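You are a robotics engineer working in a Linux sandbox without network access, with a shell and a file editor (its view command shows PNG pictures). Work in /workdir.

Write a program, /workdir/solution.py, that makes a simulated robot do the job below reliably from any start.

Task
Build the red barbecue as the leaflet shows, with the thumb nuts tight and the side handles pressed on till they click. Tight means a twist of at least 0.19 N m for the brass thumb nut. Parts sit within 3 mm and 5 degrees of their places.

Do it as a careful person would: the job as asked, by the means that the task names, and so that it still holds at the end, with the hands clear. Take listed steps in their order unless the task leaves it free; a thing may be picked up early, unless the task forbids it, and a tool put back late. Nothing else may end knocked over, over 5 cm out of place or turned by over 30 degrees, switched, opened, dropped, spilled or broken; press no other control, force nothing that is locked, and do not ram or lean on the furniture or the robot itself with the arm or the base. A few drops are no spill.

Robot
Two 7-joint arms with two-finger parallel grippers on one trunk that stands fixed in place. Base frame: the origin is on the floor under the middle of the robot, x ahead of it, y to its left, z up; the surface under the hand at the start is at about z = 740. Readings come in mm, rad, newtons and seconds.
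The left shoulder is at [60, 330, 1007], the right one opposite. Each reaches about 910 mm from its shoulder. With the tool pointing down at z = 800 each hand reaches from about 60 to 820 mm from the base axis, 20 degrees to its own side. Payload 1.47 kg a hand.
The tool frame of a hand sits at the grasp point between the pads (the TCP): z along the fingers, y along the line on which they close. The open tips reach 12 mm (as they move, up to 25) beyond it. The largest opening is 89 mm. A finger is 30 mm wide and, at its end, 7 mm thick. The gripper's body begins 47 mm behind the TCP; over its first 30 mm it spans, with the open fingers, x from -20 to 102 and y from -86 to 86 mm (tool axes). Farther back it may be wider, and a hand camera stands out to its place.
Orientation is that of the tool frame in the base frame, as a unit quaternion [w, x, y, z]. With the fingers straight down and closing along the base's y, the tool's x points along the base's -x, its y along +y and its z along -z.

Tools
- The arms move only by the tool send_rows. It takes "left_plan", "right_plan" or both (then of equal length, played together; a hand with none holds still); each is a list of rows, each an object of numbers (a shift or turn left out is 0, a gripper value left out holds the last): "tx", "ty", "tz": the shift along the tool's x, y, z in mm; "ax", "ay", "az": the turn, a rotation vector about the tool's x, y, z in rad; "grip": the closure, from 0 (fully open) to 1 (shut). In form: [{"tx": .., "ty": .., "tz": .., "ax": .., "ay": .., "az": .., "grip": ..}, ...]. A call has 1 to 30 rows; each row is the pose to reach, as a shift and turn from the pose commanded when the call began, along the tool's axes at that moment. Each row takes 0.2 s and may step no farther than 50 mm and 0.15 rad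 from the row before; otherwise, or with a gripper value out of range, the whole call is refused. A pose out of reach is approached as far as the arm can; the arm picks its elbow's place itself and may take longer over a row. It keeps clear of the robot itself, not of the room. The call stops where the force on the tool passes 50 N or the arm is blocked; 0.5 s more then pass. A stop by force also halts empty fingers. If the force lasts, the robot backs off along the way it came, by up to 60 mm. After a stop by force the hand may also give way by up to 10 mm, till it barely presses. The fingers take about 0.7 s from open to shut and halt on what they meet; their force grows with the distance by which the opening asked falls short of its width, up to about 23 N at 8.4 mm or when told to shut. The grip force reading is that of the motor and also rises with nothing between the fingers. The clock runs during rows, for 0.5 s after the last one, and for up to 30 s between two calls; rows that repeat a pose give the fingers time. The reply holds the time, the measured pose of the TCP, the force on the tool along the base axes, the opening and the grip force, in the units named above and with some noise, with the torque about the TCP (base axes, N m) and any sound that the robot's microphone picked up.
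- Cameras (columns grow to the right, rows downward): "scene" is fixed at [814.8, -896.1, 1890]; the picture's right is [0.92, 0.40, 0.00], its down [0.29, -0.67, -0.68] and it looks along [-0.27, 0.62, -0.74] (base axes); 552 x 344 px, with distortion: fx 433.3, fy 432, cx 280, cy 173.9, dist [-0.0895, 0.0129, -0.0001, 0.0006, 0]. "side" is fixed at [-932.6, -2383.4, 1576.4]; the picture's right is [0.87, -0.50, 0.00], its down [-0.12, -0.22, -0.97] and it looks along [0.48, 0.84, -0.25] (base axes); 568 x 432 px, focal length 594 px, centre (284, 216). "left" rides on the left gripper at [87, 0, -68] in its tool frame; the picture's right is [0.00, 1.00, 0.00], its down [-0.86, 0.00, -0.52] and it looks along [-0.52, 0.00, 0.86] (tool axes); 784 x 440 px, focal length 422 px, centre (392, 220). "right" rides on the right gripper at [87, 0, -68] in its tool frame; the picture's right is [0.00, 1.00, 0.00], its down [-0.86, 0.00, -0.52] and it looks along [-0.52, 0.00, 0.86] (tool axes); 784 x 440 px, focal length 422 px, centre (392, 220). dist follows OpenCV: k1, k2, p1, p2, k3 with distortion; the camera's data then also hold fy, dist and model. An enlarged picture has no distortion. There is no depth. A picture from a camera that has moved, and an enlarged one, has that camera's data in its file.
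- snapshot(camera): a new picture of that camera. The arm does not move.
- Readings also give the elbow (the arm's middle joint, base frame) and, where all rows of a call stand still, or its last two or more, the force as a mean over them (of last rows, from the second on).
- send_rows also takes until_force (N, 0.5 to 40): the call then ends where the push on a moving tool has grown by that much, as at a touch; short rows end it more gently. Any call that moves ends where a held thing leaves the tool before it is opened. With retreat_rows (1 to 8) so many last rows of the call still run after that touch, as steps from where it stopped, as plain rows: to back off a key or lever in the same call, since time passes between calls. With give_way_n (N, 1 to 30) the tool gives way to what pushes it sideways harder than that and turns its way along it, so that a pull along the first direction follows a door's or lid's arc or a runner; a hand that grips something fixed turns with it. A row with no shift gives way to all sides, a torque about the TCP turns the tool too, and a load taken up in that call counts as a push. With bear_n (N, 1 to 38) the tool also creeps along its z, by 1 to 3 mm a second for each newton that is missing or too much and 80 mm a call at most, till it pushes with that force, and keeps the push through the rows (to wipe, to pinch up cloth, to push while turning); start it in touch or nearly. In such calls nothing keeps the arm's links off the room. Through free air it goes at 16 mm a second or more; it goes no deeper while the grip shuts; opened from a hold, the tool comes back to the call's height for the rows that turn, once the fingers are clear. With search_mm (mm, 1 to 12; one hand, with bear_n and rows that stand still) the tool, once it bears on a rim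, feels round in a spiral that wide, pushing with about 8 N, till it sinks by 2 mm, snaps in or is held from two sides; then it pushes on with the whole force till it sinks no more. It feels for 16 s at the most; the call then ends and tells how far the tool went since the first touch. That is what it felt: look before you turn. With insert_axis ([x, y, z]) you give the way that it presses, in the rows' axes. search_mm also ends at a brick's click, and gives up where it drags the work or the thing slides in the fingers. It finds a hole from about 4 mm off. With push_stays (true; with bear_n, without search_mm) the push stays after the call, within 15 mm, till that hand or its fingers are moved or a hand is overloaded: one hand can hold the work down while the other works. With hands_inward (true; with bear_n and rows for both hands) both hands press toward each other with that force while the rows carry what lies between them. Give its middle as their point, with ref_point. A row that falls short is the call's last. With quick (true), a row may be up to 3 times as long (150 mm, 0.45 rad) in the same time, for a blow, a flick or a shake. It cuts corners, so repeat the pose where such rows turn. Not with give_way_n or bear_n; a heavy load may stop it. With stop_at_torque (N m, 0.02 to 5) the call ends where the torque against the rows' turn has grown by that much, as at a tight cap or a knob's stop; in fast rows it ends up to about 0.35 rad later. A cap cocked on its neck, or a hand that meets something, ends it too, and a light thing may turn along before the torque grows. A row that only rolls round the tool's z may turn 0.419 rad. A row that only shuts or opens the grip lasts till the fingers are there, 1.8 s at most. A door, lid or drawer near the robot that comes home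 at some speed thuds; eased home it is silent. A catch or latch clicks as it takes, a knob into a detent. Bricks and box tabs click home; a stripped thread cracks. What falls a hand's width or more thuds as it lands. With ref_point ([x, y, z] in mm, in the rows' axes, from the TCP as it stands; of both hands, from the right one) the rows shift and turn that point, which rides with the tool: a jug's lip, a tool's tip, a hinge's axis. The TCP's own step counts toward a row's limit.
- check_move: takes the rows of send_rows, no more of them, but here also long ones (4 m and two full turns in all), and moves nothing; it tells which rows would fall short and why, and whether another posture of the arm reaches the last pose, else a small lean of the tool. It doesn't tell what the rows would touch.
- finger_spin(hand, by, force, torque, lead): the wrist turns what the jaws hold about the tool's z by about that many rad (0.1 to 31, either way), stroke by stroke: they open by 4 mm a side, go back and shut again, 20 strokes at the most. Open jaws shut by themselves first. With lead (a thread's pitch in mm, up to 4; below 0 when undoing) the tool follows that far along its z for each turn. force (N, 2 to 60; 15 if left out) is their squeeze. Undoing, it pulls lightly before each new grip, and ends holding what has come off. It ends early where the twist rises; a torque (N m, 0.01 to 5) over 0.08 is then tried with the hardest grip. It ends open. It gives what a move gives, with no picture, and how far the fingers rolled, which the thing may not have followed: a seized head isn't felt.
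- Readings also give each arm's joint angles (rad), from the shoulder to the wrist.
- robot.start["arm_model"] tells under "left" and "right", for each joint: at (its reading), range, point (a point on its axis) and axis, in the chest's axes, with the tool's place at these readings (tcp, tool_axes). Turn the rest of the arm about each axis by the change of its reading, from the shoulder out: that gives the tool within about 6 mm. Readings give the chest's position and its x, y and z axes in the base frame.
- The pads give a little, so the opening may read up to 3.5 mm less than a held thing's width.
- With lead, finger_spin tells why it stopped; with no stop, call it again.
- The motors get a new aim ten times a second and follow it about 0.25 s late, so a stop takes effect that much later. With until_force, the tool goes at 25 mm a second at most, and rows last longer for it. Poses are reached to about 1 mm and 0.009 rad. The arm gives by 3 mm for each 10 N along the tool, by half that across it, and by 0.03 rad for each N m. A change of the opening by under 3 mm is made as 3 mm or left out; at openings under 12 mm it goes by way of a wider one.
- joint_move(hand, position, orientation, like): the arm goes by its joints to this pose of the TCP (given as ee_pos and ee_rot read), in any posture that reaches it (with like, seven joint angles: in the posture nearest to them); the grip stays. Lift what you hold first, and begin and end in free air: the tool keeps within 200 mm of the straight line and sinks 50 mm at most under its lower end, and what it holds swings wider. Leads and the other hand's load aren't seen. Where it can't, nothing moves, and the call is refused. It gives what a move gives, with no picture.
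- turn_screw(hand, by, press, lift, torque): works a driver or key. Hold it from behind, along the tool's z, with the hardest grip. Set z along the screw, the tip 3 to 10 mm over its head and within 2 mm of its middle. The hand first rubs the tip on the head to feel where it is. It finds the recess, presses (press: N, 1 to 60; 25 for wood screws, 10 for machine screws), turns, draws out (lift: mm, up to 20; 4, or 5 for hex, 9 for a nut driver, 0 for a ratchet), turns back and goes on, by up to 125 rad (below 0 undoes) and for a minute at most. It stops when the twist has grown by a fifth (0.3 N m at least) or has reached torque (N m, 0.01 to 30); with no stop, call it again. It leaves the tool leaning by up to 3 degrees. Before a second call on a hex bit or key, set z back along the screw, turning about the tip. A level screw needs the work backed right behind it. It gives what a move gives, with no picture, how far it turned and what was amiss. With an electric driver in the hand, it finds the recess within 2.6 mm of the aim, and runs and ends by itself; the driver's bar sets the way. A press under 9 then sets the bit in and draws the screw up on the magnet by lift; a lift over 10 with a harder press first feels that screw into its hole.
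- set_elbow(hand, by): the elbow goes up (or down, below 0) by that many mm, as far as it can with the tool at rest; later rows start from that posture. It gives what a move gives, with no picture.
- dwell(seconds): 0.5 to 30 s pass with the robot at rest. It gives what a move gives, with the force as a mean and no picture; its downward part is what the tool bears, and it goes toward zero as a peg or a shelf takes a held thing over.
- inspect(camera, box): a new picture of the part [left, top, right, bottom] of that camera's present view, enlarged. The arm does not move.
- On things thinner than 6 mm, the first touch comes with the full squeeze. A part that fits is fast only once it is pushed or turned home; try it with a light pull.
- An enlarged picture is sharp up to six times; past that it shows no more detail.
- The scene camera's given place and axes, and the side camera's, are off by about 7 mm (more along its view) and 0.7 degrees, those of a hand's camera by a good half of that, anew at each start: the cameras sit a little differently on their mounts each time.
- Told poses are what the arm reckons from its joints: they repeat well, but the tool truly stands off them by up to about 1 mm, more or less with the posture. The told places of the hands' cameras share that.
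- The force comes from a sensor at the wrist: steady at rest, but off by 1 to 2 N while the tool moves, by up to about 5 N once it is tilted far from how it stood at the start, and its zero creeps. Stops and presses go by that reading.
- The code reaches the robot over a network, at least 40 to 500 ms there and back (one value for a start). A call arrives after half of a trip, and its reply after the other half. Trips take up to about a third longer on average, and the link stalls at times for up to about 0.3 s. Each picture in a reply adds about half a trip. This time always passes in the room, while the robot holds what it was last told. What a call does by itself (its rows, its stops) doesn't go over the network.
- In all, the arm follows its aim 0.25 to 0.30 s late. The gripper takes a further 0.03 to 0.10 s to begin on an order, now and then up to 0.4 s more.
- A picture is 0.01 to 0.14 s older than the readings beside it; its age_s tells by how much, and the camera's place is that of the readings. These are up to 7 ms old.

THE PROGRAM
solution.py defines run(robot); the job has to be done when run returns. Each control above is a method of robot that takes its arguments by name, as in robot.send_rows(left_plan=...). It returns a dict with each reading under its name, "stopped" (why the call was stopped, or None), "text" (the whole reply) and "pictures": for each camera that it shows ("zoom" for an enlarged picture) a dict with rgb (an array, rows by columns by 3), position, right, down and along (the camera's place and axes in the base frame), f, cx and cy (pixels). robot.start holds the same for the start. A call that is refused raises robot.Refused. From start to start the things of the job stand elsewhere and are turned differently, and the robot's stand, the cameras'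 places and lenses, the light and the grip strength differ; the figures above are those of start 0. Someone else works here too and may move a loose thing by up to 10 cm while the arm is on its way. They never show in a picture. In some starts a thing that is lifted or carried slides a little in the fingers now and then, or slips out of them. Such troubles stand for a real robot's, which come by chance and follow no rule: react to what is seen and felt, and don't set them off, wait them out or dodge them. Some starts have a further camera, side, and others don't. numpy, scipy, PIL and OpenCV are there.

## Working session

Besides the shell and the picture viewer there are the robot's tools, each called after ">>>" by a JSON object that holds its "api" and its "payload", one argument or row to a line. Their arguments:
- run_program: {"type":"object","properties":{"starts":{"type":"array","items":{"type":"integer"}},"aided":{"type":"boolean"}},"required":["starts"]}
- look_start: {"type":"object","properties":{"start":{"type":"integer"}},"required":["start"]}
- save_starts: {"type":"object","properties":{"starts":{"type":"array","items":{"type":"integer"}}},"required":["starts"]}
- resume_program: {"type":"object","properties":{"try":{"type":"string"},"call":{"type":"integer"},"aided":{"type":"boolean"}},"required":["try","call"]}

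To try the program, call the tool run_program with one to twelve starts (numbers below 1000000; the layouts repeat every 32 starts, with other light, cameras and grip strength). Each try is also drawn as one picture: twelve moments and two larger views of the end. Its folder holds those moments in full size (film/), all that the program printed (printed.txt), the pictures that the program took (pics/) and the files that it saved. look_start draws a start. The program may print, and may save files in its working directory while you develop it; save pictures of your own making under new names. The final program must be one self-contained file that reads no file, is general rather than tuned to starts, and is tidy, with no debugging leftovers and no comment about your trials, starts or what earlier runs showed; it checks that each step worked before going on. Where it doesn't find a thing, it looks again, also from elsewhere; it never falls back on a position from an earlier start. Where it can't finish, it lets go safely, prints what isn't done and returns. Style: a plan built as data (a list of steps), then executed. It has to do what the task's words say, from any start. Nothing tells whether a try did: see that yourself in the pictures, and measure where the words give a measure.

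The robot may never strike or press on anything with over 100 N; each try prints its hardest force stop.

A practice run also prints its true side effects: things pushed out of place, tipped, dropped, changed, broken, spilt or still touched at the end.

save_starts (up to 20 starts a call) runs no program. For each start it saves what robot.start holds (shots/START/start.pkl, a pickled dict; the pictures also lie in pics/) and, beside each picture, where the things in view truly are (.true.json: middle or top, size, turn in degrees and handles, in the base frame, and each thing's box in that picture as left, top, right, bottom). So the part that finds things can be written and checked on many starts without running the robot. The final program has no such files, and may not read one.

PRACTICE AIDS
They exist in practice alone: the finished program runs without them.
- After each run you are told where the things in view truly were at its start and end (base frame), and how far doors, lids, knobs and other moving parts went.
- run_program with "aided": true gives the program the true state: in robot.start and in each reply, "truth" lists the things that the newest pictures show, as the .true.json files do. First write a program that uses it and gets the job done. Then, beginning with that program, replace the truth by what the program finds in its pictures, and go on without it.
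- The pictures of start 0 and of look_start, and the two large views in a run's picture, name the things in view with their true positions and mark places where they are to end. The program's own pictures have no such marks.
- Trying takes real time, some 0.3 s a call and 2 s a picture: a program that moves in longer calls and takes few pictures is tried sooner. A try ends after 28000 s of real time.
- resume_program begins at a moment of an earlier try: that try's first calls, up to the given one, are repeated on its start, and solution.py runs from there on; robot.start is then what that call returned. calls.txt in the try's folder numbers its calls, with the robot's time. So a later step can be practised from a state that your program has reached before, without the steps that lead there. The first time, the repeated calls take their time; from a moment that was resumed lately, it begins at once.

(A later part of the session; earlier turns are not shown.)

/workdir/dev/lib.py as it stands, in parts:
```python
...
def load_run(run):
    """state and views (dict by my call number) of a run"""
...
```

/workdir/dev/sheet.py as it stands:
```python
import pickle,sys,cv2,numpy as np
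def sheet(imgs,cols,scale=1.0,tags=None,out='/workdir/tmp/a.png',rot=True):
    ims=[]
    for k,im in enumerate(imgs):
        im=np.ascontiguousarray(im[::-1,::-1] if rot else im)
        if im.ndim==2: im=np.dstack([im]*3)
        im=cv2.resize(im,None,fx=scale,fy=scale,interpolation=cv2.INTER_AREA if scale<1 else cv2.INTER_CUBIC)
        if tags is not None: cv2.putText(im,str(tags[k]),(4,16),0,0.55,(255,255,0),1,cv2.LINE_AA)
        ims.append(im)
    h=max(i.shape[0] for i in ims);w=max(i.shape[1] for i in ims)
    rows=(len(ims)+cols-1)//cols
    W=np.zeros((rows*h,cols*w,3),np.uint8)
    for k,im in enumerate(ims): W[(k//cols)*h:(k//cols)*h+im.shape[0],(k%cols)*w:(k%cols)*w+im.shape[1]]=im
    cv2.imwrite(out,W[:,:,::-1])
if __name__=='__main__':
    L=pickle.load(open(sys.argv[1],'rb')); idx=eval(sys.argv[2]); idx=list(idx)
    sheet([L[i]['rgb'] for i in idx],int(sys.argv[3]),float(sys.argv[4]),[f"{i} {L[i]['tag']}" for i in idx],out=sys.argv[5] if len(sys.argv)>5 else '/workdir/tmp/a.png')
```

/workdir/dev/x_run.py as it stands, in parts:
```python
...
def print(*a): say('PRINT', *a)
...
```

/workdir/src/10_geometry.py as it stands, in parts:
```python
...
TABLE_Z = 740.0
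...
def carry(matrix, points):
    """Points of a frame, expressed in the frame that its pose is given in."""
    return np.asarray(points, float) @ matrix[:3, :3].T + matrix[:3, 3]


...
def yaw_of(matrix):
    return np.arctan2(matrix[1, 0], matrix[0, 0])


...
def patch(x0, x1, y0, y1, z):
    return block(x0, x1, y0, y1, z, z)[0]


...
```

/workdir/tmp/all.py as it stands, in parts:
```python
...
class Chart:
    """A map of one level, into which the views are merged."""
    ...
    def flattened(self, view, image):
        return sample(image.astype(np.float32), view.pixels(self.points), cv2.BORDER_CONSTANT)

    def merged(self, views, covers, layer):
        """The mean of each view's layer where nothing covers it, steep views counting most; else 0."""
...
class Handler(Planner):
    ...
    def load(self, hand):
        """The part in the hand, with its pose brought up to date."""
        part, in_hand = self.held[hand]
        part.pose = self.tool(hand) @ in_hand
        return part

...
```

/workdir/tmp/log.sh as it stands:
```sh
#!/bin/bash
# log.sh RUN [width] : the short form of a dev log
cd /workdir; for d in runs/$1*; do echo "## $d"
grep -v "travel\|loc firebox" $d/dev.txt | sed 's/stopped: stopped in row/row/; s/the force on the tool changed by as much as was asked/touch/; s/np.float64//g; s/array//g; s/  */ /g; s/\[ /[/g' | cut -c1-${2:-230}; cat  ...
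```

```bash
cd /workdir && tmp/log.sh 035_start204 200 | tail -32; grep travel runs/035_start204/dev.txt | tail -5; cat tmp/top.py tmp/tr.py tmp/show.py
```

```text
[181] screwed F [-0.5 0. 0.5] w 28.8 t 508.9
[184] loc thumb nut [183, 184] 0.83/0.81 moved [-0.6 -0.2 -0.7 -0.1 0. 0. ]
[184] misfit 0.9 [-0.6 -0.2 -0.7 -0.1 0. 0. ]
[184] === STEP 4 middle thumb nut t 511 cpu 41 real 549
[184] WAY right cost 1.29 lean -0.20 from [249. -478. 752.] to [644. 87. 799.] direct
[188] fit_nut 0.79/0.80 [250.9 -477. 754.3] tilt 0.00
[188] WAY right cost 1.18 lean -0.20 from [251. -477. 754.] to [644. 87. 799.] direct
[193] loc thumb nut [193] 0.81/0.80 moved [-0.2 0.8 -0.9 -0.3 -0.5 -0.3]
[197] took F [-0.6 -0.2 -0.5] w 24.7
[201] loc thumb nut [200, 201] 0.80/0.76 moved [0.3 -0.5 0.2 0.4 20.3 -0.3]
[206] loc thumb nut [205, 206] 0.81/0.77 moved [-0.1 0.9 0.4 -0.1 16. 0. ]
[206] misfit 0.6 [0.3 0.2 5. 0.5 -15.8 0. ]
[208] thread None F [-0.4 -0.5 -0.3] w 24.7 837.5
[234] send_rows row 21 (right hand): the torque grew by the amount asked | ('T', [-0.03, -0.1, -0.12], ([-1.3, -1. , 0. ]), 24.5)
[237] send_rows row 4 (right hand): the torque grew by the amount asked | ('T', [0.0, -0.09, -0.12], ([-1.1, 0.4, 0.5]), 24.5)
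[241] screwed F [-0.8 -0.1 0. ] w 28.8 t 762.9
[244] loc thumb nut [243, 244] 0.77/0.76 moved [0.7 0.1 -0.8 -0.3 -0.1 0. ]
[244] misfit 1.1 [0.7 0.1 -0.8 -0.3 -0.1 -0. ]
[244] === STEP 5 right thumb nut t 765 cpu 47 real 808
[244] WAY right cost 0.29 lean 0.00 from [365. -522. 743.] to [642. -30. 799.] direct
[246] === TROUBLE the right arm has no clear way to [338. -570. 938.] t 772 cpu 48 real 812
[246] PRINT Trying again, because the right arm has no clear way to [338. -570. 938.].
[248] send_rows stopped: None | right hand out of reach, approached as far as the arm can: row 2 (row 2: the arm is stretched; short by 5.0 mm and 0.0 rad)
[251] TROUBLE IN RECOVERY the right arm has no clear way to [483. -491. 1054.]
[253] send_rows stopped: None | right hand out of reach, approached as far as the arm can: row 3 (row 3: the arm is stretched; short by 5.0 mm and 0.0 rad)
[256] TROUBLE IN RECOVERY the right arm has no clear way to [483. -491. 1054.]
[258] send_rows stopped: None | right hand out of reach, approached as far as the arm can: row 5 (row 5: the arm is stretched; short by 5.0 mm and 0.0 rad)
[261] TROUBLE IN RECOVERY the right arm has no clear way to [483. -491. 1054.]
[261] PRINT Stopping, because the right arm has no clear way to [483. -491. 1054.].
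[261] === END t 795 cpu 49 real 833
[263] PRINT Not done: right thumb nut, left flame channel, right flame channel, left heat tent, middle heat tent, right heat tent, right grate, middle grate, left grate, left side handle, right side h
[263] memory 275
[187] travel right [ 346. -534.  919.] err [0.5 0. ] q [-0.1  0.1 -0.5  2.1 -0.   1.5 -0.1]
[189] travel left [ 510.  318. 1113.] err [0.37 0.01] q [ 0.1 -0.3 -0.3  2.   0.4  1.2  1.8]
[192] travel right [ 253. -478.  828.] err [0.46 0.  ] q [-0.5 -0.4 -0.2  2.8 -0.1  0.9 -0. ]
[199] travel right [642.  87. 906.] err [1.13 0.  ] q [ 0.7  0.8 -0.   1.  -0.1  1.1 -2.4]
[262] travel left [ 330.  380. 1080.] err [0.35 0.  ] q [-0.2 -0.7  0.   2.3  0.   1.5 -0.2]
"""top.py RUN[:KEY] ... : plan view of the known things"""
exec(open('/workdir/dev/offb.py').read())
def plan_view(b, extra=(), s=0.8):
    im = np.full((int(850 * s), int(1400 * s), 3), 255, np.uint8); c = b.table.pose[:3, 3]
    def px(P): return np.c_[(c[1] + 700 - P[:, 1]) * s, (c[0] + 400 - P[:, 0]) * s].round().astype(np.int32)
    for t in [b.table] + b.obstacles() + list(extra):
        col = (0, 0, 255) if t in extra else (0, 160, 200) if getattr(t, 'kind', None) is NUT else (0, 0, 0) if hasattr(t, 'kind') else (180, 120, 60)
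        for so in t.model.solids: cv2.polylines(im, [cv2.convexHull(px(carry(t.pose, so.reshape(-1, 3))))], True, col, 1)
    return im
if __name__ == '__main__':
    ims = []
    for name in sys.argv[1:]:
        run, *key = name.split(':'); key = int(key[0]) if key else min(pickle.load(open(glob.glob(f'/workdir/runs/{run}*')[0] + '/ck.pkl', 'rb')))
        ims.append(plan_view(builder_at(run, key)))
    cv2.imwrite('/workdir/tmp/a.png', np.vstack(ims))
import sys, pickle, glob, numpy as np
run = glob.glob('/workdir/runs/%s*' % sys.argv[1])[0]
S = pickle.load(open(run + '/state.pkl', 'rb')); hand = sys.argv[2]
want = [n for a in sys.argv[3:] for n in (range(int(a.split('-')[0]), int(a.split('-')[-1]) + 1))]
for n, c, k, r in S['trace']:
    if n in want:
        print(n, c, {a: b for a, b in k.items() if a not in ('position', 'orientation', 'like', 'box', 'insert_axis')}, 't', r.get('time'), r.get(hand + '_ee_pos'), 'F', r.get(hand + '_contact_force'), 'w', r.get(hand + '_gripper_width'), 'g', r.get(hand + '_grasp_force'), (r.get('stopped') or '')[:70], r.get('heard', ''))
import sys; sys.path.insert(0,'/workdir/dev')
from lib import *
# show.py RUN n n n ... : views with the last fits that used them
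S,W=load_run(sys.argv[1]); K={k.name:k for k in KINDS}; ims=[]
plain='-p' in sys.argv
for n in [int(a) for a in sys.argv[2:] if a!='-p']:
    v=W[n]; fs=[f for f in S['fits'] if n in f['ns'] and f['kind']]
    im=v.rgb.copy()
    if fs and not plain:
        f=fs[-1]; v.camera=f['cams'][f['ns'].index(n)]; fb=Thing(FIREBOX,S['firebox']); t=Thing(K[f['kind'][0]].model,f['pose'])
        im=draw(v,[fb],[t],im=im,col=(0,160,255)); im=draw(v,[t],[fb],im=im)
    im=cv2.resize(im,(784,440)); cv2.putText(im,str(n),(5,20),0,.7,(255,255,0),2); ims.append(im)
while len(ims)%2: ims.append(ims[0]*0)
cv2.imwrite('/workdir/tmp/a.png',np.vstack([np.hstack(ims[i:i+2]) for i in range(0,len(ims),2)])[:,:,::-1])
```

```bash
cd /workdir && sed -n 1,60p runs/035_start213/dev.txt | cut -c1-220 | grep -v "loc firebox" | sed -n 12,52p
```

```text
[71]    loc burner [70, 71] 0.71/0.70 moved [0.2 0.6 0.2 0.1 1.5 0.1]
[71]    misfit 0.7 [0.2 0.6 0.  0.1 1.5 0.1]
[71] === STEP 1 middle burner t 154 cpu 31 real 217
[71] WAY right cost 0.69 lean 0.00 from [ 544. -278.  740.] to [702.  73. 796.] direct
[72] travel left [ 533.  216. 1032.] err [0.4 0. ] q [ 0.4 -0.2 -0.3  2.2  0.5  0.9  1.9]
[75] travel right [ 449. -272.  835.] err [0.48 0.  ] q [ 0.1 -0.   0.   2.5  0.   0.7  0.2]
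[76]    loc burner [76] 0.73/0.73 moved [ 0.8 -0.5  1.1 -0.3 -0.   1.1]
[80] took F [ 0.3  0.3 -0.9] w 18.8
[82] joint_move stopped: stopped (right hand): the held thing left the tool | stopped (right hand): the held thing left the tool; the commanded pose is now the measured one
[82] === TROUBLE the right arm was stopped on its way: stopped (right hand): the held thing left the tool; the commanded pose is now the measured one t 175 cpu 32 real 233
[82] PRINT Trying again, because the right arm was stopped on its way: stopped (right hand): the held thing left the tool; the commanded pose is now the measured one.
[84] travel right [ 600. -189. 1054.] err [0.11 0.01] q [ 0.7  0.4 -0.4  1.3 -0.2  1.6  1.9]
[86] travel right [ 398.  -75. 1054.] err [0.82 0.  ] q [ 0.7 -0.5 -0.   2.4 -0.1  0.9  0.2]
[88] travel right [ 706. -193. 1054.] err [0.52 0.  ] q [ 0.1  0.4  0.1  1.5  0.1  1.  -0.4]
[89] review lost []
[89] missing [('burner', 1)]
[90] travel left [ 676.  449. 1054.] err [0.83 0.  ] q [ 0.3  0.6 -0.5  1.1 -0.1  1.4  1.4]
[92] travel left [ 676.  401. 1054.] err [0.29 0.01] q [-0.4  0.7  0.3  0.9  0.2  1.7 -1.7]
[94] travel right [ 822. -409. 1024.] err [0.83 0.01] q [ 0.2  0.7 -0.4  1.3 -0.1  0.6  0.6]
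[96] travel right [ 600. -425. 1054.] err [0.86 0.01] q [ 0.3  0.2 -0.4  1.6 -0.3  1.3  1.6]
[98] travel left [ 682.  538. 1024.] err [0.85 0.01] q [ 0.6  0.5 -1.   1.7 -0.2  0.7  0.9]
[100] travel left [ 737.  110. 1054.] err [1.05 0.01] q [ 0.5  0.6 -0.2  1.1 -0.   1.1  0.3]
[102] travel left [ 454.  550. 1024.] err [0.45 0.  ] q [ 0.4  0.4 -0.7  1.6 -0.3  1.7  2.2]
[104] travel left [ 360.  177. 1054.] err [0.57 0.  ] q [ 0.6 -0.8 -0.1  2.6 -0.1  1.   0. ]
[106] travel right [ 834. -234.  970.] err [0.43 0.  ] q [-0.5  0.9  0.8  1.5 -0.1  0.1 -0.6]
[108] travel right [ 358. -432. 1054.] err [0.69 0.  ] q [-0.9 -0.6  0.7  2.3 -0.   1.5  1.7]
[110] travel left [837. 473. 970.] err [0.74 0.  ] q [ 0.4  1.1 -0.9  1.1 -0.2  0.7  1.3]
[112] travel right [ 834. -411.  970.] err [0.49 0.  ] q [ 0.5  0.8 -0.8  1.5 -0.1  0.1  0.8]
[113] review lost []
[113] missing [('burner', 1)]
[114] travel left [ 638.  488. 1054.] err [0.3 0. ] q [ 0.4  0.4 -0.7  1.4 -0.1  1.3  1.4]
[116] travel right [ 314. -126. 1054.] err [0.59 0.  ] q [ 0.5 -0.8  0.3  2.5 -0.1  1.1  0.7]
[118] travel right [ 842. -126. 1024.] err [0.88 0.01] q [ 0.4  0.8 -0.2  1.  -0.   0.7  0.3]
[120] travel left [ 638.  252. 1054.] err [1.17 0.  ] q [ 0.7  0.5 -0.6  1.2 -0.1  1.5  1.7]
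[122] travel right [ 552. -413. 1054.] err [0.51 0.  ] q [-0.1 -0.2 -0.   2.1 -0.2  0.9  0.5]
[124] travel left [ 363.  498. 1024.] err [0.49 0.  ] q [-0.5 -0.3  0.3  2.3 -0.5  1.5  2.1]
[126] travel left [796. 552. 970.] err [0.42 0.  ] q [ 0.2  0.7 -0.6  1.7 -0.1 -0.1  0.5]
[128] travel left [ 418.  276. 1054.] err [0.48 0.01] q [ 0.5 -0.6 -0.4  2.4  0.   1.1 -0.9]
[130] travel right [ 842. -519. 1024.] err [0.56 0.  ] q [-0.4  0.8  0.2  1.   0.1  0.7 -0.3]
[132] travel right [ 834. -195.  970.] err [1.27 0.  ] q [-0.4  0.8  0.7  1.5  0.   0.  -0.6]
[134] travel right [ 283. -153. 1054.] err [0.78 0.  ] q [ 0.5 -1.1  0.2  2.7  0.1  1.1  0. ]
```

```bash
cd /workdir && python3 - <<'E'
import pickle,glob
S=pickle.load(open('runs/035_start204/state.pkl','rb'))
for n,c,k,r in S['trace']:
    if 243<=n<=263: print(n,c,r['right_ee_pos'],r['right_joint angles'],(r.get('stopped') or '')[:60], [l for l in r['text'].split('\n') if 'reach' in l])
E
python3 tmp/tr.py 035_start213 right 77-84; grep -n "left the tool" runs/035*/dev.txt | grep -v "TROUBLE\|PRINT" | cut -c1-150
```

```text
77 send_rows {} t 165.9 [449.8, -273.1, 795.1] F [0.5, 0.2, 0.4] w 28.0 g 0.1  
78 send_rows {'until_force': 6} t 168.4 [449.9, -273.0, 767.6] F [0.4, 0.0, 0.1] w 28.0 g 0.1  
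79 send_rows {} t 169.6 [450.0, -273.0, 767.7] F [0.6, 0.1, 0.2] w 18.8 g 25.6  
80 send_rows {'until_force': 18} t 171.7 [449.8, -273.0, 789.8] F [0.3, 0.3, -0.9] w 18.8 g 25.7  
81 send_rows {} t 173.4 [449.3, -272.9, 880.3] F [0.5, 0.3, -0.6] w 18.8 g 25.6  
82 joint_move {'hand': 'right'} t 175.4 [573.1, -117.0, 913.1] F [-1.7, 3.5, -1.2] w 0.0 g 21.6 stopped (right hand): the held thing left the tool; the commanded pose 
83 send_rows {} t 176.7 [576.6, -126.1, 916.2] F [0.6, -0.2, -0.1] w 0.0 g 21.2  
84 joint_move {'hand': 'right'} t 179.6 [599.7, -189.0, 1054.1] F [0.4, 0.0, 0.0] w 0.0 g 20.8  
runs/035_start170/dev.txt:84:[222] send_rows stopped: stopped in row 4 (left hand): the held thing left the tool | 
runs/035_start170/dev.txt:101:[245] send_rows stopped: stopped in row 5 (left hand): the held thing left the tool | 
runs/035_start212/dev.txt:163:[390] joint_move stopped: stopped (left hand): the held thing left the tool | heard: thud / stopped (left hand): the hel
runs/035_start212/dev.txt:255:[547] send_rows stopped: stopped in row 3 (left hand): the held thing left the tool | 
runs/035_start212/dev.txt:414:[828] send_rows stopped: stopped in row 5 (left hand): the held thing left the tool | 
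runs/035_start213/dev.txt:23:[82] joint_move stopped: stopped (right hand): the held thing left the tool | stopped (right hand): the held thing left t
runs/035_start215/dev.txt:130:[336] send_rows stopped: stopped in row 4 (right hand): the held thing left the tool | 
runs/035_start216/dev.txt:237:[509] send_rows stopped: stopped in row 5 (left hand): the held thing left the tool | heard: thudTraceback (most recent call last):
  File "<stdin>", line 4, in <module>
KeyError: 'right_ee_pos'
```

View /workdir/runs/035_start213/film.png

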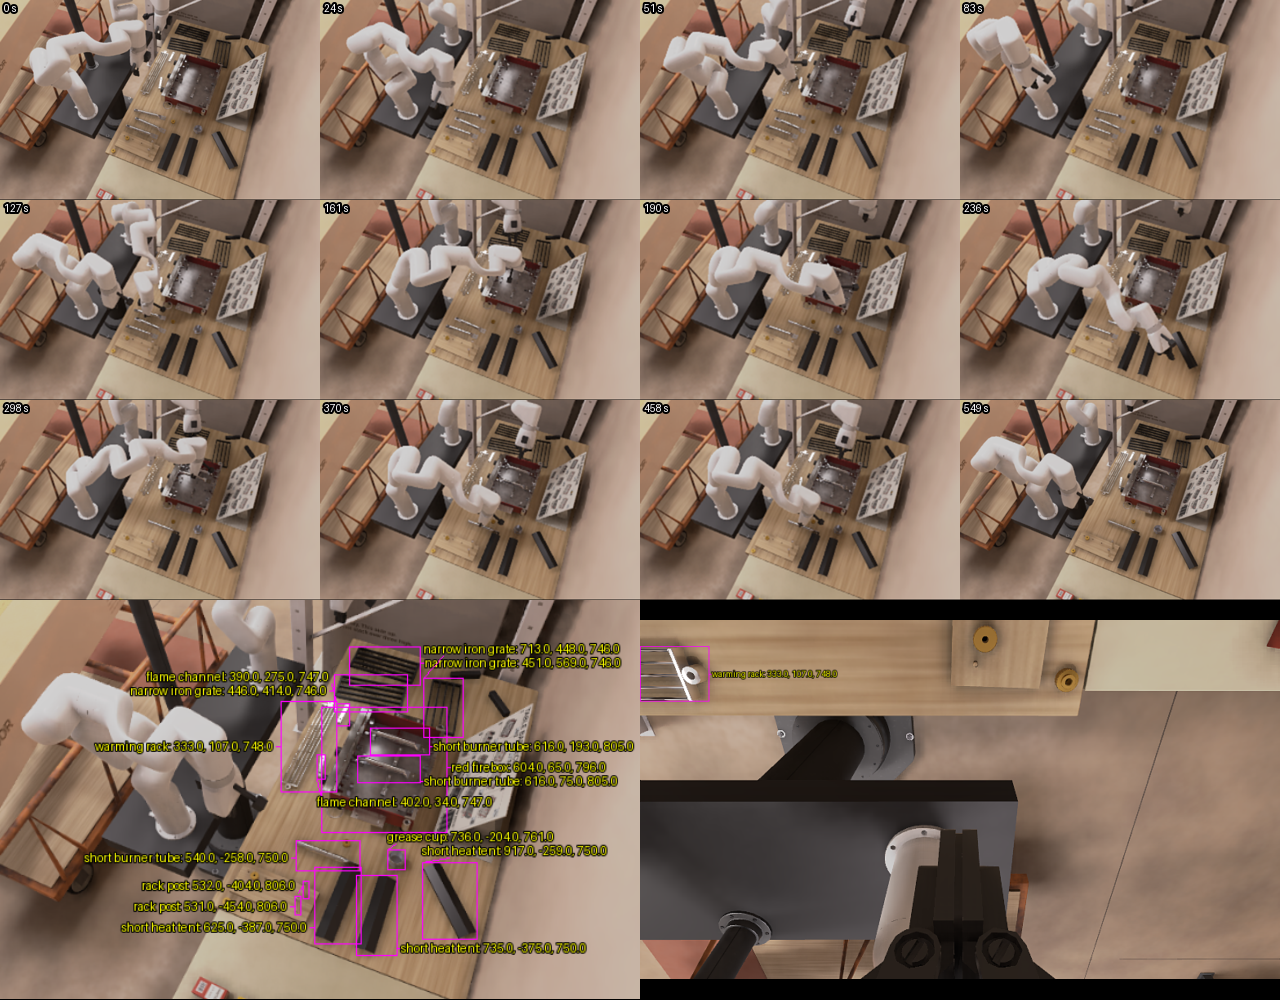

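```bash
cd /workdir && sed -n '/STEP 2/,$p' runs/035_start213/dev.txt | cut -c1-200 | grep -v "loc firebox" | head -24; python3 tmp/show.py 035_start213 85 87 178 191; python3 - <<'E'
import pickle,glob
S=pickle.load(open('runs/035_start204/state.pkl','rb'))
for n,c,k,r in S['trace']:
    if 243<=n<=263 and 'right_ee_pos' in r: print(n,c,r['right_ee_pos'],r['right_joint angles'],(r.get('stopped') or '')[:60], [l for l in r['text'].split('\n') if 'reach' in l])
E
```

```text
[161] === STEP 2 right burner t 314 cpu 45 real 375
[161] === TROUBLE no burner is to be seen t 314 cpu 45 real 375
[161] PRINT Trying again, because no burner is to be seen.
[166] travel left [ 391.   71. 1054.] err [0.66 0.01] q [ 0.5 -0.4  0.3  2.3 -0.2  1.   0.8]
[168] travel left [ 737.   71. 1054.] err [1.03 0.  ] q [ 0.5  0.7 -0.2  1.  -0.   1.1  0.4]
[170] travel left [ 485.  267. 1057.] err [0.79 0.  ] q [ 1.8 -0.7 -1.2  1.8 -0.6  1.6 -2.5]
[172] travel left [ 744.   98. 1054.] err [0.52 0.01] q [ 0.3  0.6 -0.1  1.1  0.1  1.1 -0.3]
[173] review lost []
[173] missing []
[173] === STEP 2 right burner t 339 cpu 48 real 396
[173] WAY right cost 0.50 lean -0.20 from [ 626. -261.  740.] to [703. -44. 796.] direct
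[174] travel left [ 617.  121. 1032.] err [0.81 0.01] q [-0.1  0.3  0.4  1.6  0.4  1.2  1.7]
[177] travel right [ 533. -258.  837.] err [0.88 0.  ] q [0.1 0.3 0.  2.  0.  1.  0.2]
[178]    loc burner [178] 0.38/0.15 moved [ 1.4 -0.6  1.4 -3.  -1.8  9.2]
[178] === TROUBLE the burner isn't where it was t 349 cpu 48 real 405
[178] PRINT Trying again, because the burner isn't where it was.
[182] travel right [ 561. -228. 1054.] err [0.4 0. ] q [ 0.5  0.2 -0.2  1.6 -0.3  1.5  2. ]
[184] travel right [ 473. -157. 1054.] err [1.1 0. ] q [ 1.1  0.2 -0.7  1.6 -0.1  1.7  2.5]
[186] travel right [ 627. -393. 1054.] err [0.5 0. ] q [ 0.4  0.6 -0.6  1.1 -0.   1.7  2. ]
[187] review lost []
[187] missing []
[187] === STEP 2 right burner t 364 cpu 49 real 419
[187] WAY right cost 0.50 lean -0.20 from [ 626. -262.  740.] to [703. -44. 796.] direct
[187] travel left [ 617.  121. 1032.] err [0.58 0.  ] q [-0.1  0.3  0.4  1.6  0.4  1.2  1.7]
245 joint_move [637.6, 87.3, 874.6] [0.595, 1.161, 0.12, 0.504, -0.112, 1.484, -2.482]  []
246 joint_move [637.5, 87.5, 874.4] [0.595, 1.162, 0.12, 0.503, -0.112, 1.485, -2.482]  []
247 send_rows [637.7, 87.2, 874.5] [0.595, 1.161, 0.12, 0.504, -0.112, 1.484, -2.482]  []
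248 send_rows [638.0, 87.3, 879.6] [0.606, 1.206, 0.099, 0.405, -0.094, 1.534, -2.491]  ['right hand out of reach, approached as far as the arm can: row 2 (row 2: the arm is stretched; short by 5.0 mm and 0.0 rad)']
249 send_rows [637.9, 87.2, 879.4] [0.606, 1.206, 0.099, 0.407, -0.094, 1.534, -2.491]  []
250 joint_move [638.0, 87.0, 879.5] [0.606, 1.206, 0.099, 0.407, -0.094, 1.534, -2.491]  []
251 joint_move [637.7, 87.4, 879.4] [0.606, 1.206, 0.099, 0.407, -0.094, 1.534, -2.491]  []
252 send_rows [638.0, 87.2, 879.4] [0.606, 1.206, 0.099, 0.407, -0.094, 1.534, -2.491]  []
253 send_rows [636.4, 86.2, 888.0] [0.618, 1.152, 0.035, 0.478, -0.033, 1.513, -2.501]  ['right hand out of reach, approached as far as the arm can: row 3 (row 3: the arm is stretched; short by 5.0 mm and 0.0 rad)']
254 send_rows [636.4, 86.3, 887.9] [0.618, 1.154, 0.035, 0.478, -0.033, 1.513, -2.501]  []
255 joint_move [636.5, 86.0, 887.9] [0.616, 1.154, 0.035, 0.478, -0.033, 1.513, -2.501]  []
256 joint_move [636.2, 86.5, 887.9] [0.618, 1.154, 0.035, 0.476, -0.033, 1.515, -2.501]  []
257 send_rows [636.5, 86.1, 887.8] [0.618, 1.154, 0.035, 0.476, -0.033, 1.515, -2.501]  []
258 send_rows [635.2, 84.6, 905.9] [0.621, 1.162, 0.019, 0.408, -0.019, 1.566, -2.506]  ['right hand out of reach, approached as far as the arm can: row 5 (row 5: the arm is stretched; short by 5.0 mm and 0.0 rad)']
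259 send_rows [635.2, 84.6, 906.0] [0.621, 1.162, 0.019, 0.41, -0.019, 1.567, -2.505]  []
260 joint_move [635.3, 84.4, 906.0] [0.621, 1.162, 0.019, 0.41, -0.019, 1.566, -2.505]  []
261 joint_move [634.9, 85.6, 906.0] [0.623, 1.166, 0.019, 0.403, -0.019, 1.569, -2.505]  []
262 joint_move [635.2, 85.1, 906.1] [0.621, 1.168, 0.017, 0.401, -0.017, 1.569, -2.505]  []
263 joint_move [634.9, 85.6, 906.0] [0.623, 1.168, 0.017, 0.4, -0.017, 1.571, -2.505]  []
```

View /workdir/tmp/a.png

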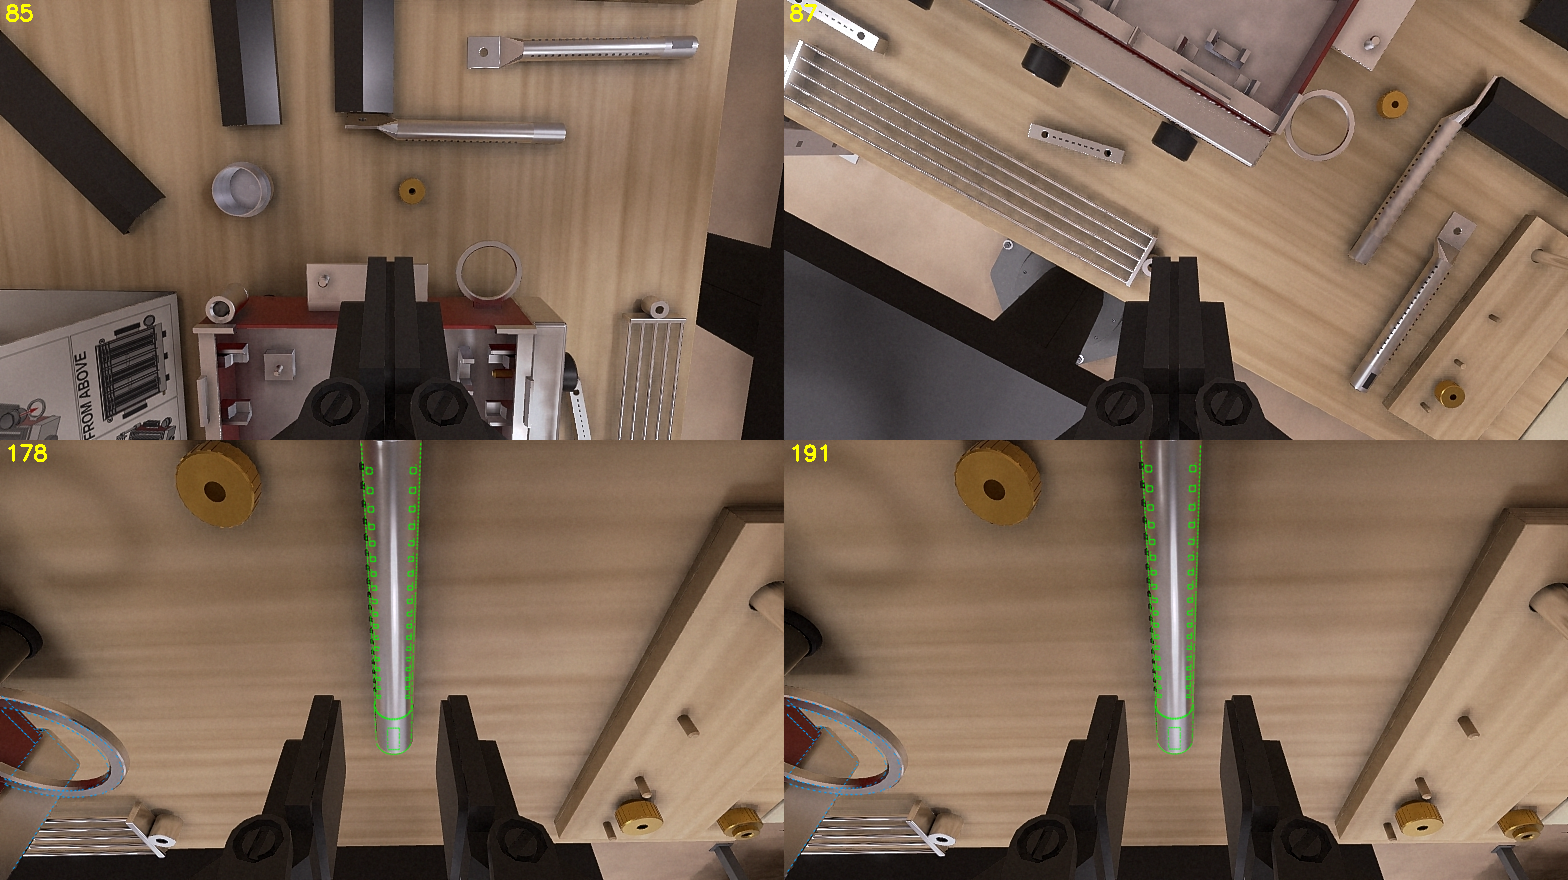

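```bash
cd /workdir && tmp/log.sh 035_start214 190 | sed -n '/STEP 3/,$p' | head -24; python3 tmp/tr.py 035_start214 right 121-139 | cut -c1-170; python3 tmp/show.py 035_start214 118 120 137 139 -p
```

```text
[116] === STEP 3 left thumb nut t 218 cpu 36 real 275
[116] WAY right cost 1.52 lean 0.00 from [616. -561. 741.] to [224. -4. 740.] HALT
[121] fit_nut 0.72/0.74 [616.5 -561.3 739.8] tilt 0.00
[121] WAY right cost 1.52 lean -0.00 from [616. -561. 740.] to [224. -4. 740.] HALT
[124] loc thumb nut [124] 0.86/0.80 moved [-0.5 0.4 -0.3 -0.2 -0.3 2. ]
[128] took F [0.1 0. -0.5] w 25.0
[133] send_rows stopped: None | heard: thud
[134] === STEP 3 left thumb nut t 259 cpu 45 real 313
[134] WAY left cost 0.29 lean -0.00 from [225. -4. 740.] to [679. 130. 799.] direct
[139] fit_nut 0.35/0.15 [236.3 5.7 715.2] tilt 1.48
[139] === TROUBLE the thumb nut isn't where it was t 266 cpu 48 real 322
[139] PRINT Trying again, because the thumb nut isn't where it was.
[148] review lost [('thumb nut', ([225., -4., 748.]))]
[148] missing [('thumb nut', 1)]
[172] review lost []
[172] missing [('thumb nut', 1)]
[197] review lost []
[197] missing [('thumb nut', 1)]
[197] === STEP 3 left thumb nut t 365 cpu 56 real 424
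[197] WAY right cost 1.64 lean -0.10 from [514. -575. 740.] to [224. -4. 740.] HALT
[201] fit_nut 0.74/0.76 [514.3 -575.6 739.5] tilt 0.00
[201] WAY right cost 1.64 lean -0.10 from [514. -576. 739.] to [224. -4. 740.] HALT
[204] loc thumb nut [204] 0.77/0.76 moved [0.1 0.4 0. 0.4 0.3 1.5]
[208] took F [0.1 -0.2 -0.8] w 25.0
121 inspect {'camera': 'right'} t None None F None w None g None  
122 send_rows {} t 234.7 [671.6, -464.4, 908.3] F [0.5, 0.4, 0.7] w 33.6 g 0.1  
123 joint_move {'hand': 'right'} t 236.7 [616.3, -560.8, 811.4] F [-0.4, 0.2, 0.0] w 33.6 g 0.1  
124 snapshot {'camera': 'right'} t None None F None w None g None  
125 send_rows {} t 238.0 [615.3, -560.6, 789.9] F [0.3, -0.1, 0.1] w 33.6 g 0.1  
126 send_rows {'until_force': 6} t 240.1 [615.7, -561.3, 770.2] F [-0.4, 0.0, 0.1] w 33.6 g 0.0  
127 send_rows {} t 241.4 [615.7, -561.3, 770.5] F [-0.3, 0.0, 0.3] w 25.0 g 27.9  
128 send_rows {'until_force': 18} t 243.2 [615.7, -561.1, 790.4] F [0.1, 0.0, -0.5] w 25.0 g 28.1  
129 send_rows {} t 245.8 [615.6, -560.3, 1031.4] F [0.3, -0.2, -0.4] w 25.0 g 28.2  
130 joint_move {'hand': 'right'} t 248.8 [224.2, -4.0, 1030.2] F [0.3, -0.2, -0.4] w 25.0 g 27.9  
131 send_rows {} t 251.1 [224.3, -4.1, 800.7] F [-0.2, -0.3, -0.4] w 25.0 g 28.0  
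132 send_rows {'until_force': 4} t 255.0 [224.7, -4.0, 766.1] F [0.2, -0.3, 0.3] w 25.0 g 27.7 stopped in row 16 (right hand): the force on the tool changed by as mu 
133 send_rows {} t 256.9 [223.6, -4.3, 766.0] F [0.3, -0.2, -0.1] w 30.1 g 0.2  thud
134 send_rows {} t 258.8 [223.6, -3.8, 806.4] F [0.2, 0.2, 0.1] w 30.1 g 0.0  
135 joint_move {'hand': 'right'} t 260.6 [226.2, -1.6, 943.2] F [-0.2, -0.5, -0.4] w 30.1 g 0.1  
136 inspect {'camera': 'right'} t None None F None w None g None  
137 joint_move {'hand': 'right'} t 263.1 [329.0, -380.3, 1080.2] F [0.1, 0.0, -0.1] w 30.1 g 0.2  
138 joint_move {'hand': 'left'} t 266.3 [330.0, -380.0, 1080.0] F [0.1, 0.2, -0.1] w 30.1 g 0.0  
139 inspect {'camera': 'left'} t None None F None w None g None  Traceback (most recent call last):
  File "/workdir/tmp/show.py", line 7, in <module>
    v=W[n]; fs=[f for f in S['fits'] if n in f['ns'] and f['kind']]
      ~^^^
  File "/workdir/dev/lib.py", line 29, in __missing__
    k=[v['n'] for v in S['views']].index(n); v=S['views'][k]; T=v['told']
ValueError: 118 is not in list
```

View /workdir/tmp/a.png

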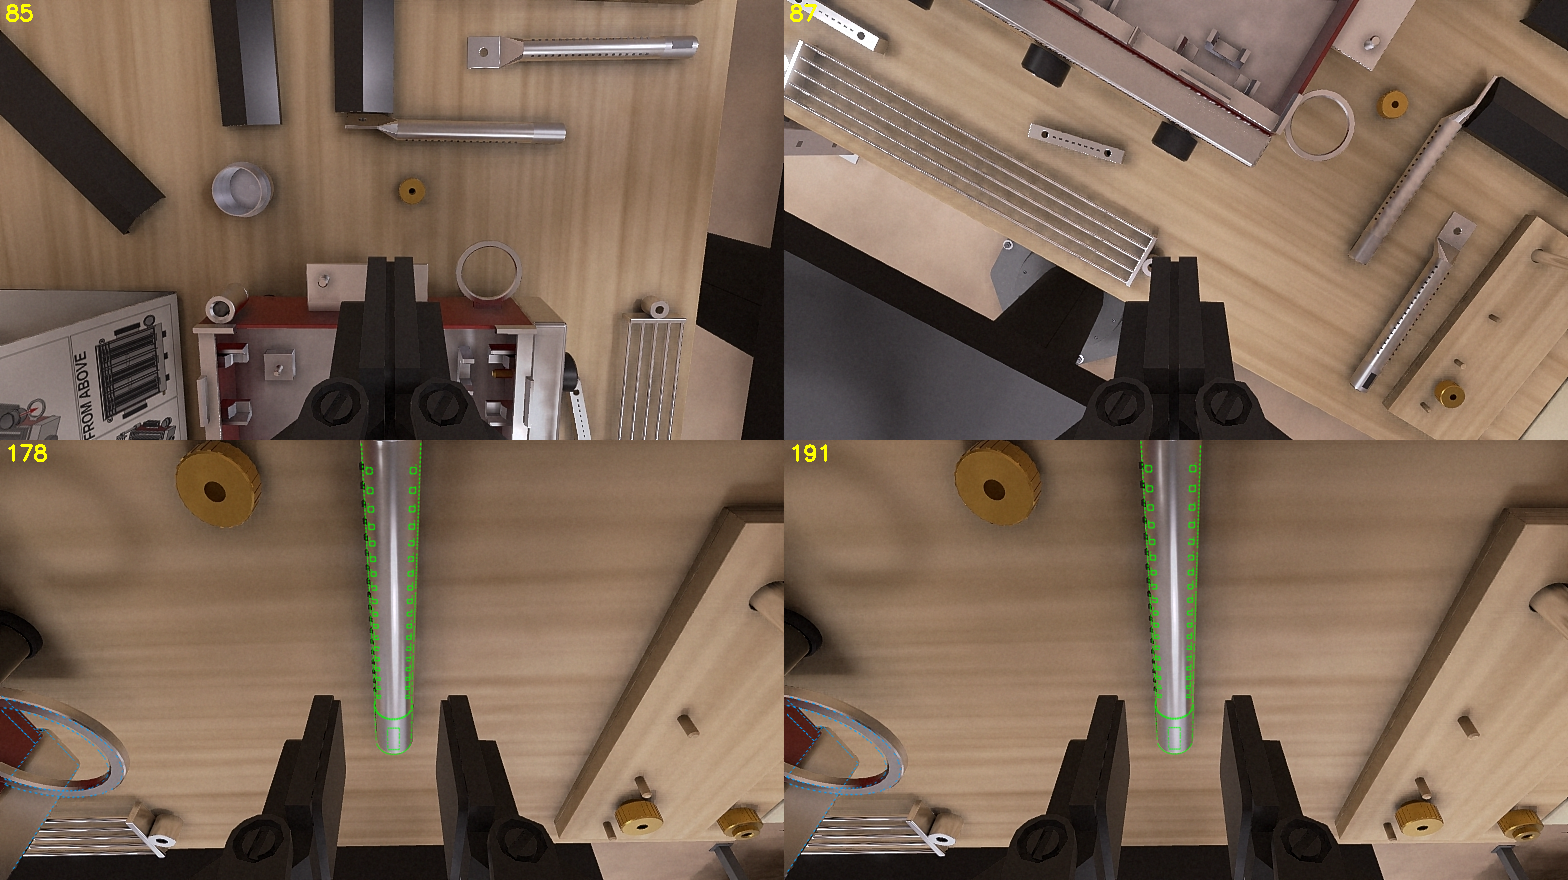

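```bash
cd /workdir && cat > tmp/tab.py <<'E'
exec(open('/workdir/dev/lib.py').read())
def ortho(S,W,ns,z=TABLE_Z,cell=2.5):
    ch=Chart(z,(600,0),(550,900),cell); vs=[W[n] for n in ns]
    im=np.dstack([ch.merged(vs,[],lambda v:ch.flattened(v,v.rgb[...,c])) for c in range(3)]).clip(0,255).astype(np.uint8)
    return ch,np.ascontiguousarray(im)
ims=[]
for run in sys.argv[1:]:
    S,W=load_run(run); k=min(pickle.load(open(glob.glob(f'/workdir/runs/{run}*')[0]+'/ck.pkl','rb')))
    ch,im=ortho(S,W,[n for n in S['ns'] if n<=k])
    P=carry(S['table'],patch(-375,375,-600,600,0)); px=((P[:,:2]-ch.corner)/ch.cell)[:,::-1].astype(np.int32)
    cv2.polylines(im,[px],True,(0,255,0),1); ims.append(im[::-1,::-1]); print(run,S['table'][:2,3],yaw_of(S['table']),S['leaflet'][:2,3],S['firebox'][:2,3],yaw_of(S['firebox']))
while len(ims)%2: ims.append(ims[0]*0)
cv2.imwrite('/workdir/tmp/a.png',np.vstack([np.hstack(ims[i:i+2]) for i in range(0,len(ims),2)])[:,:,::-1])
E
python3 tmp/tab.py 035_start214 035_start209 035_start216 035_start211 035_start215 035_start213
```

```text
035_start214 [538.76  20.65] 0.0 [759.92  69.37] [588.15  19.  ] -0.07595226856887087
035_start209 [539.01 122.13] 0.0 [708.92 101.19] [524.4 151.5] 0.03669683949801703
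035_start216 [542.76  23.56] 0.0 [716.64  25.94] [538.83  37.45] 0.053427825248416556
035_start211 [659.54 -28.19] 0.0 [802.55 -25.93] [641.35  -2.6 ] 0.04440827183559288
035_start215 [541.12  23.24] 0.0 [716.52 -32.65] [554.83  53.86] 0.012238049412178688
035_start213 [657.23  70.81] 0.0 [818.42 112.08] [619.7  73.3] 0.0040249942626060485
```

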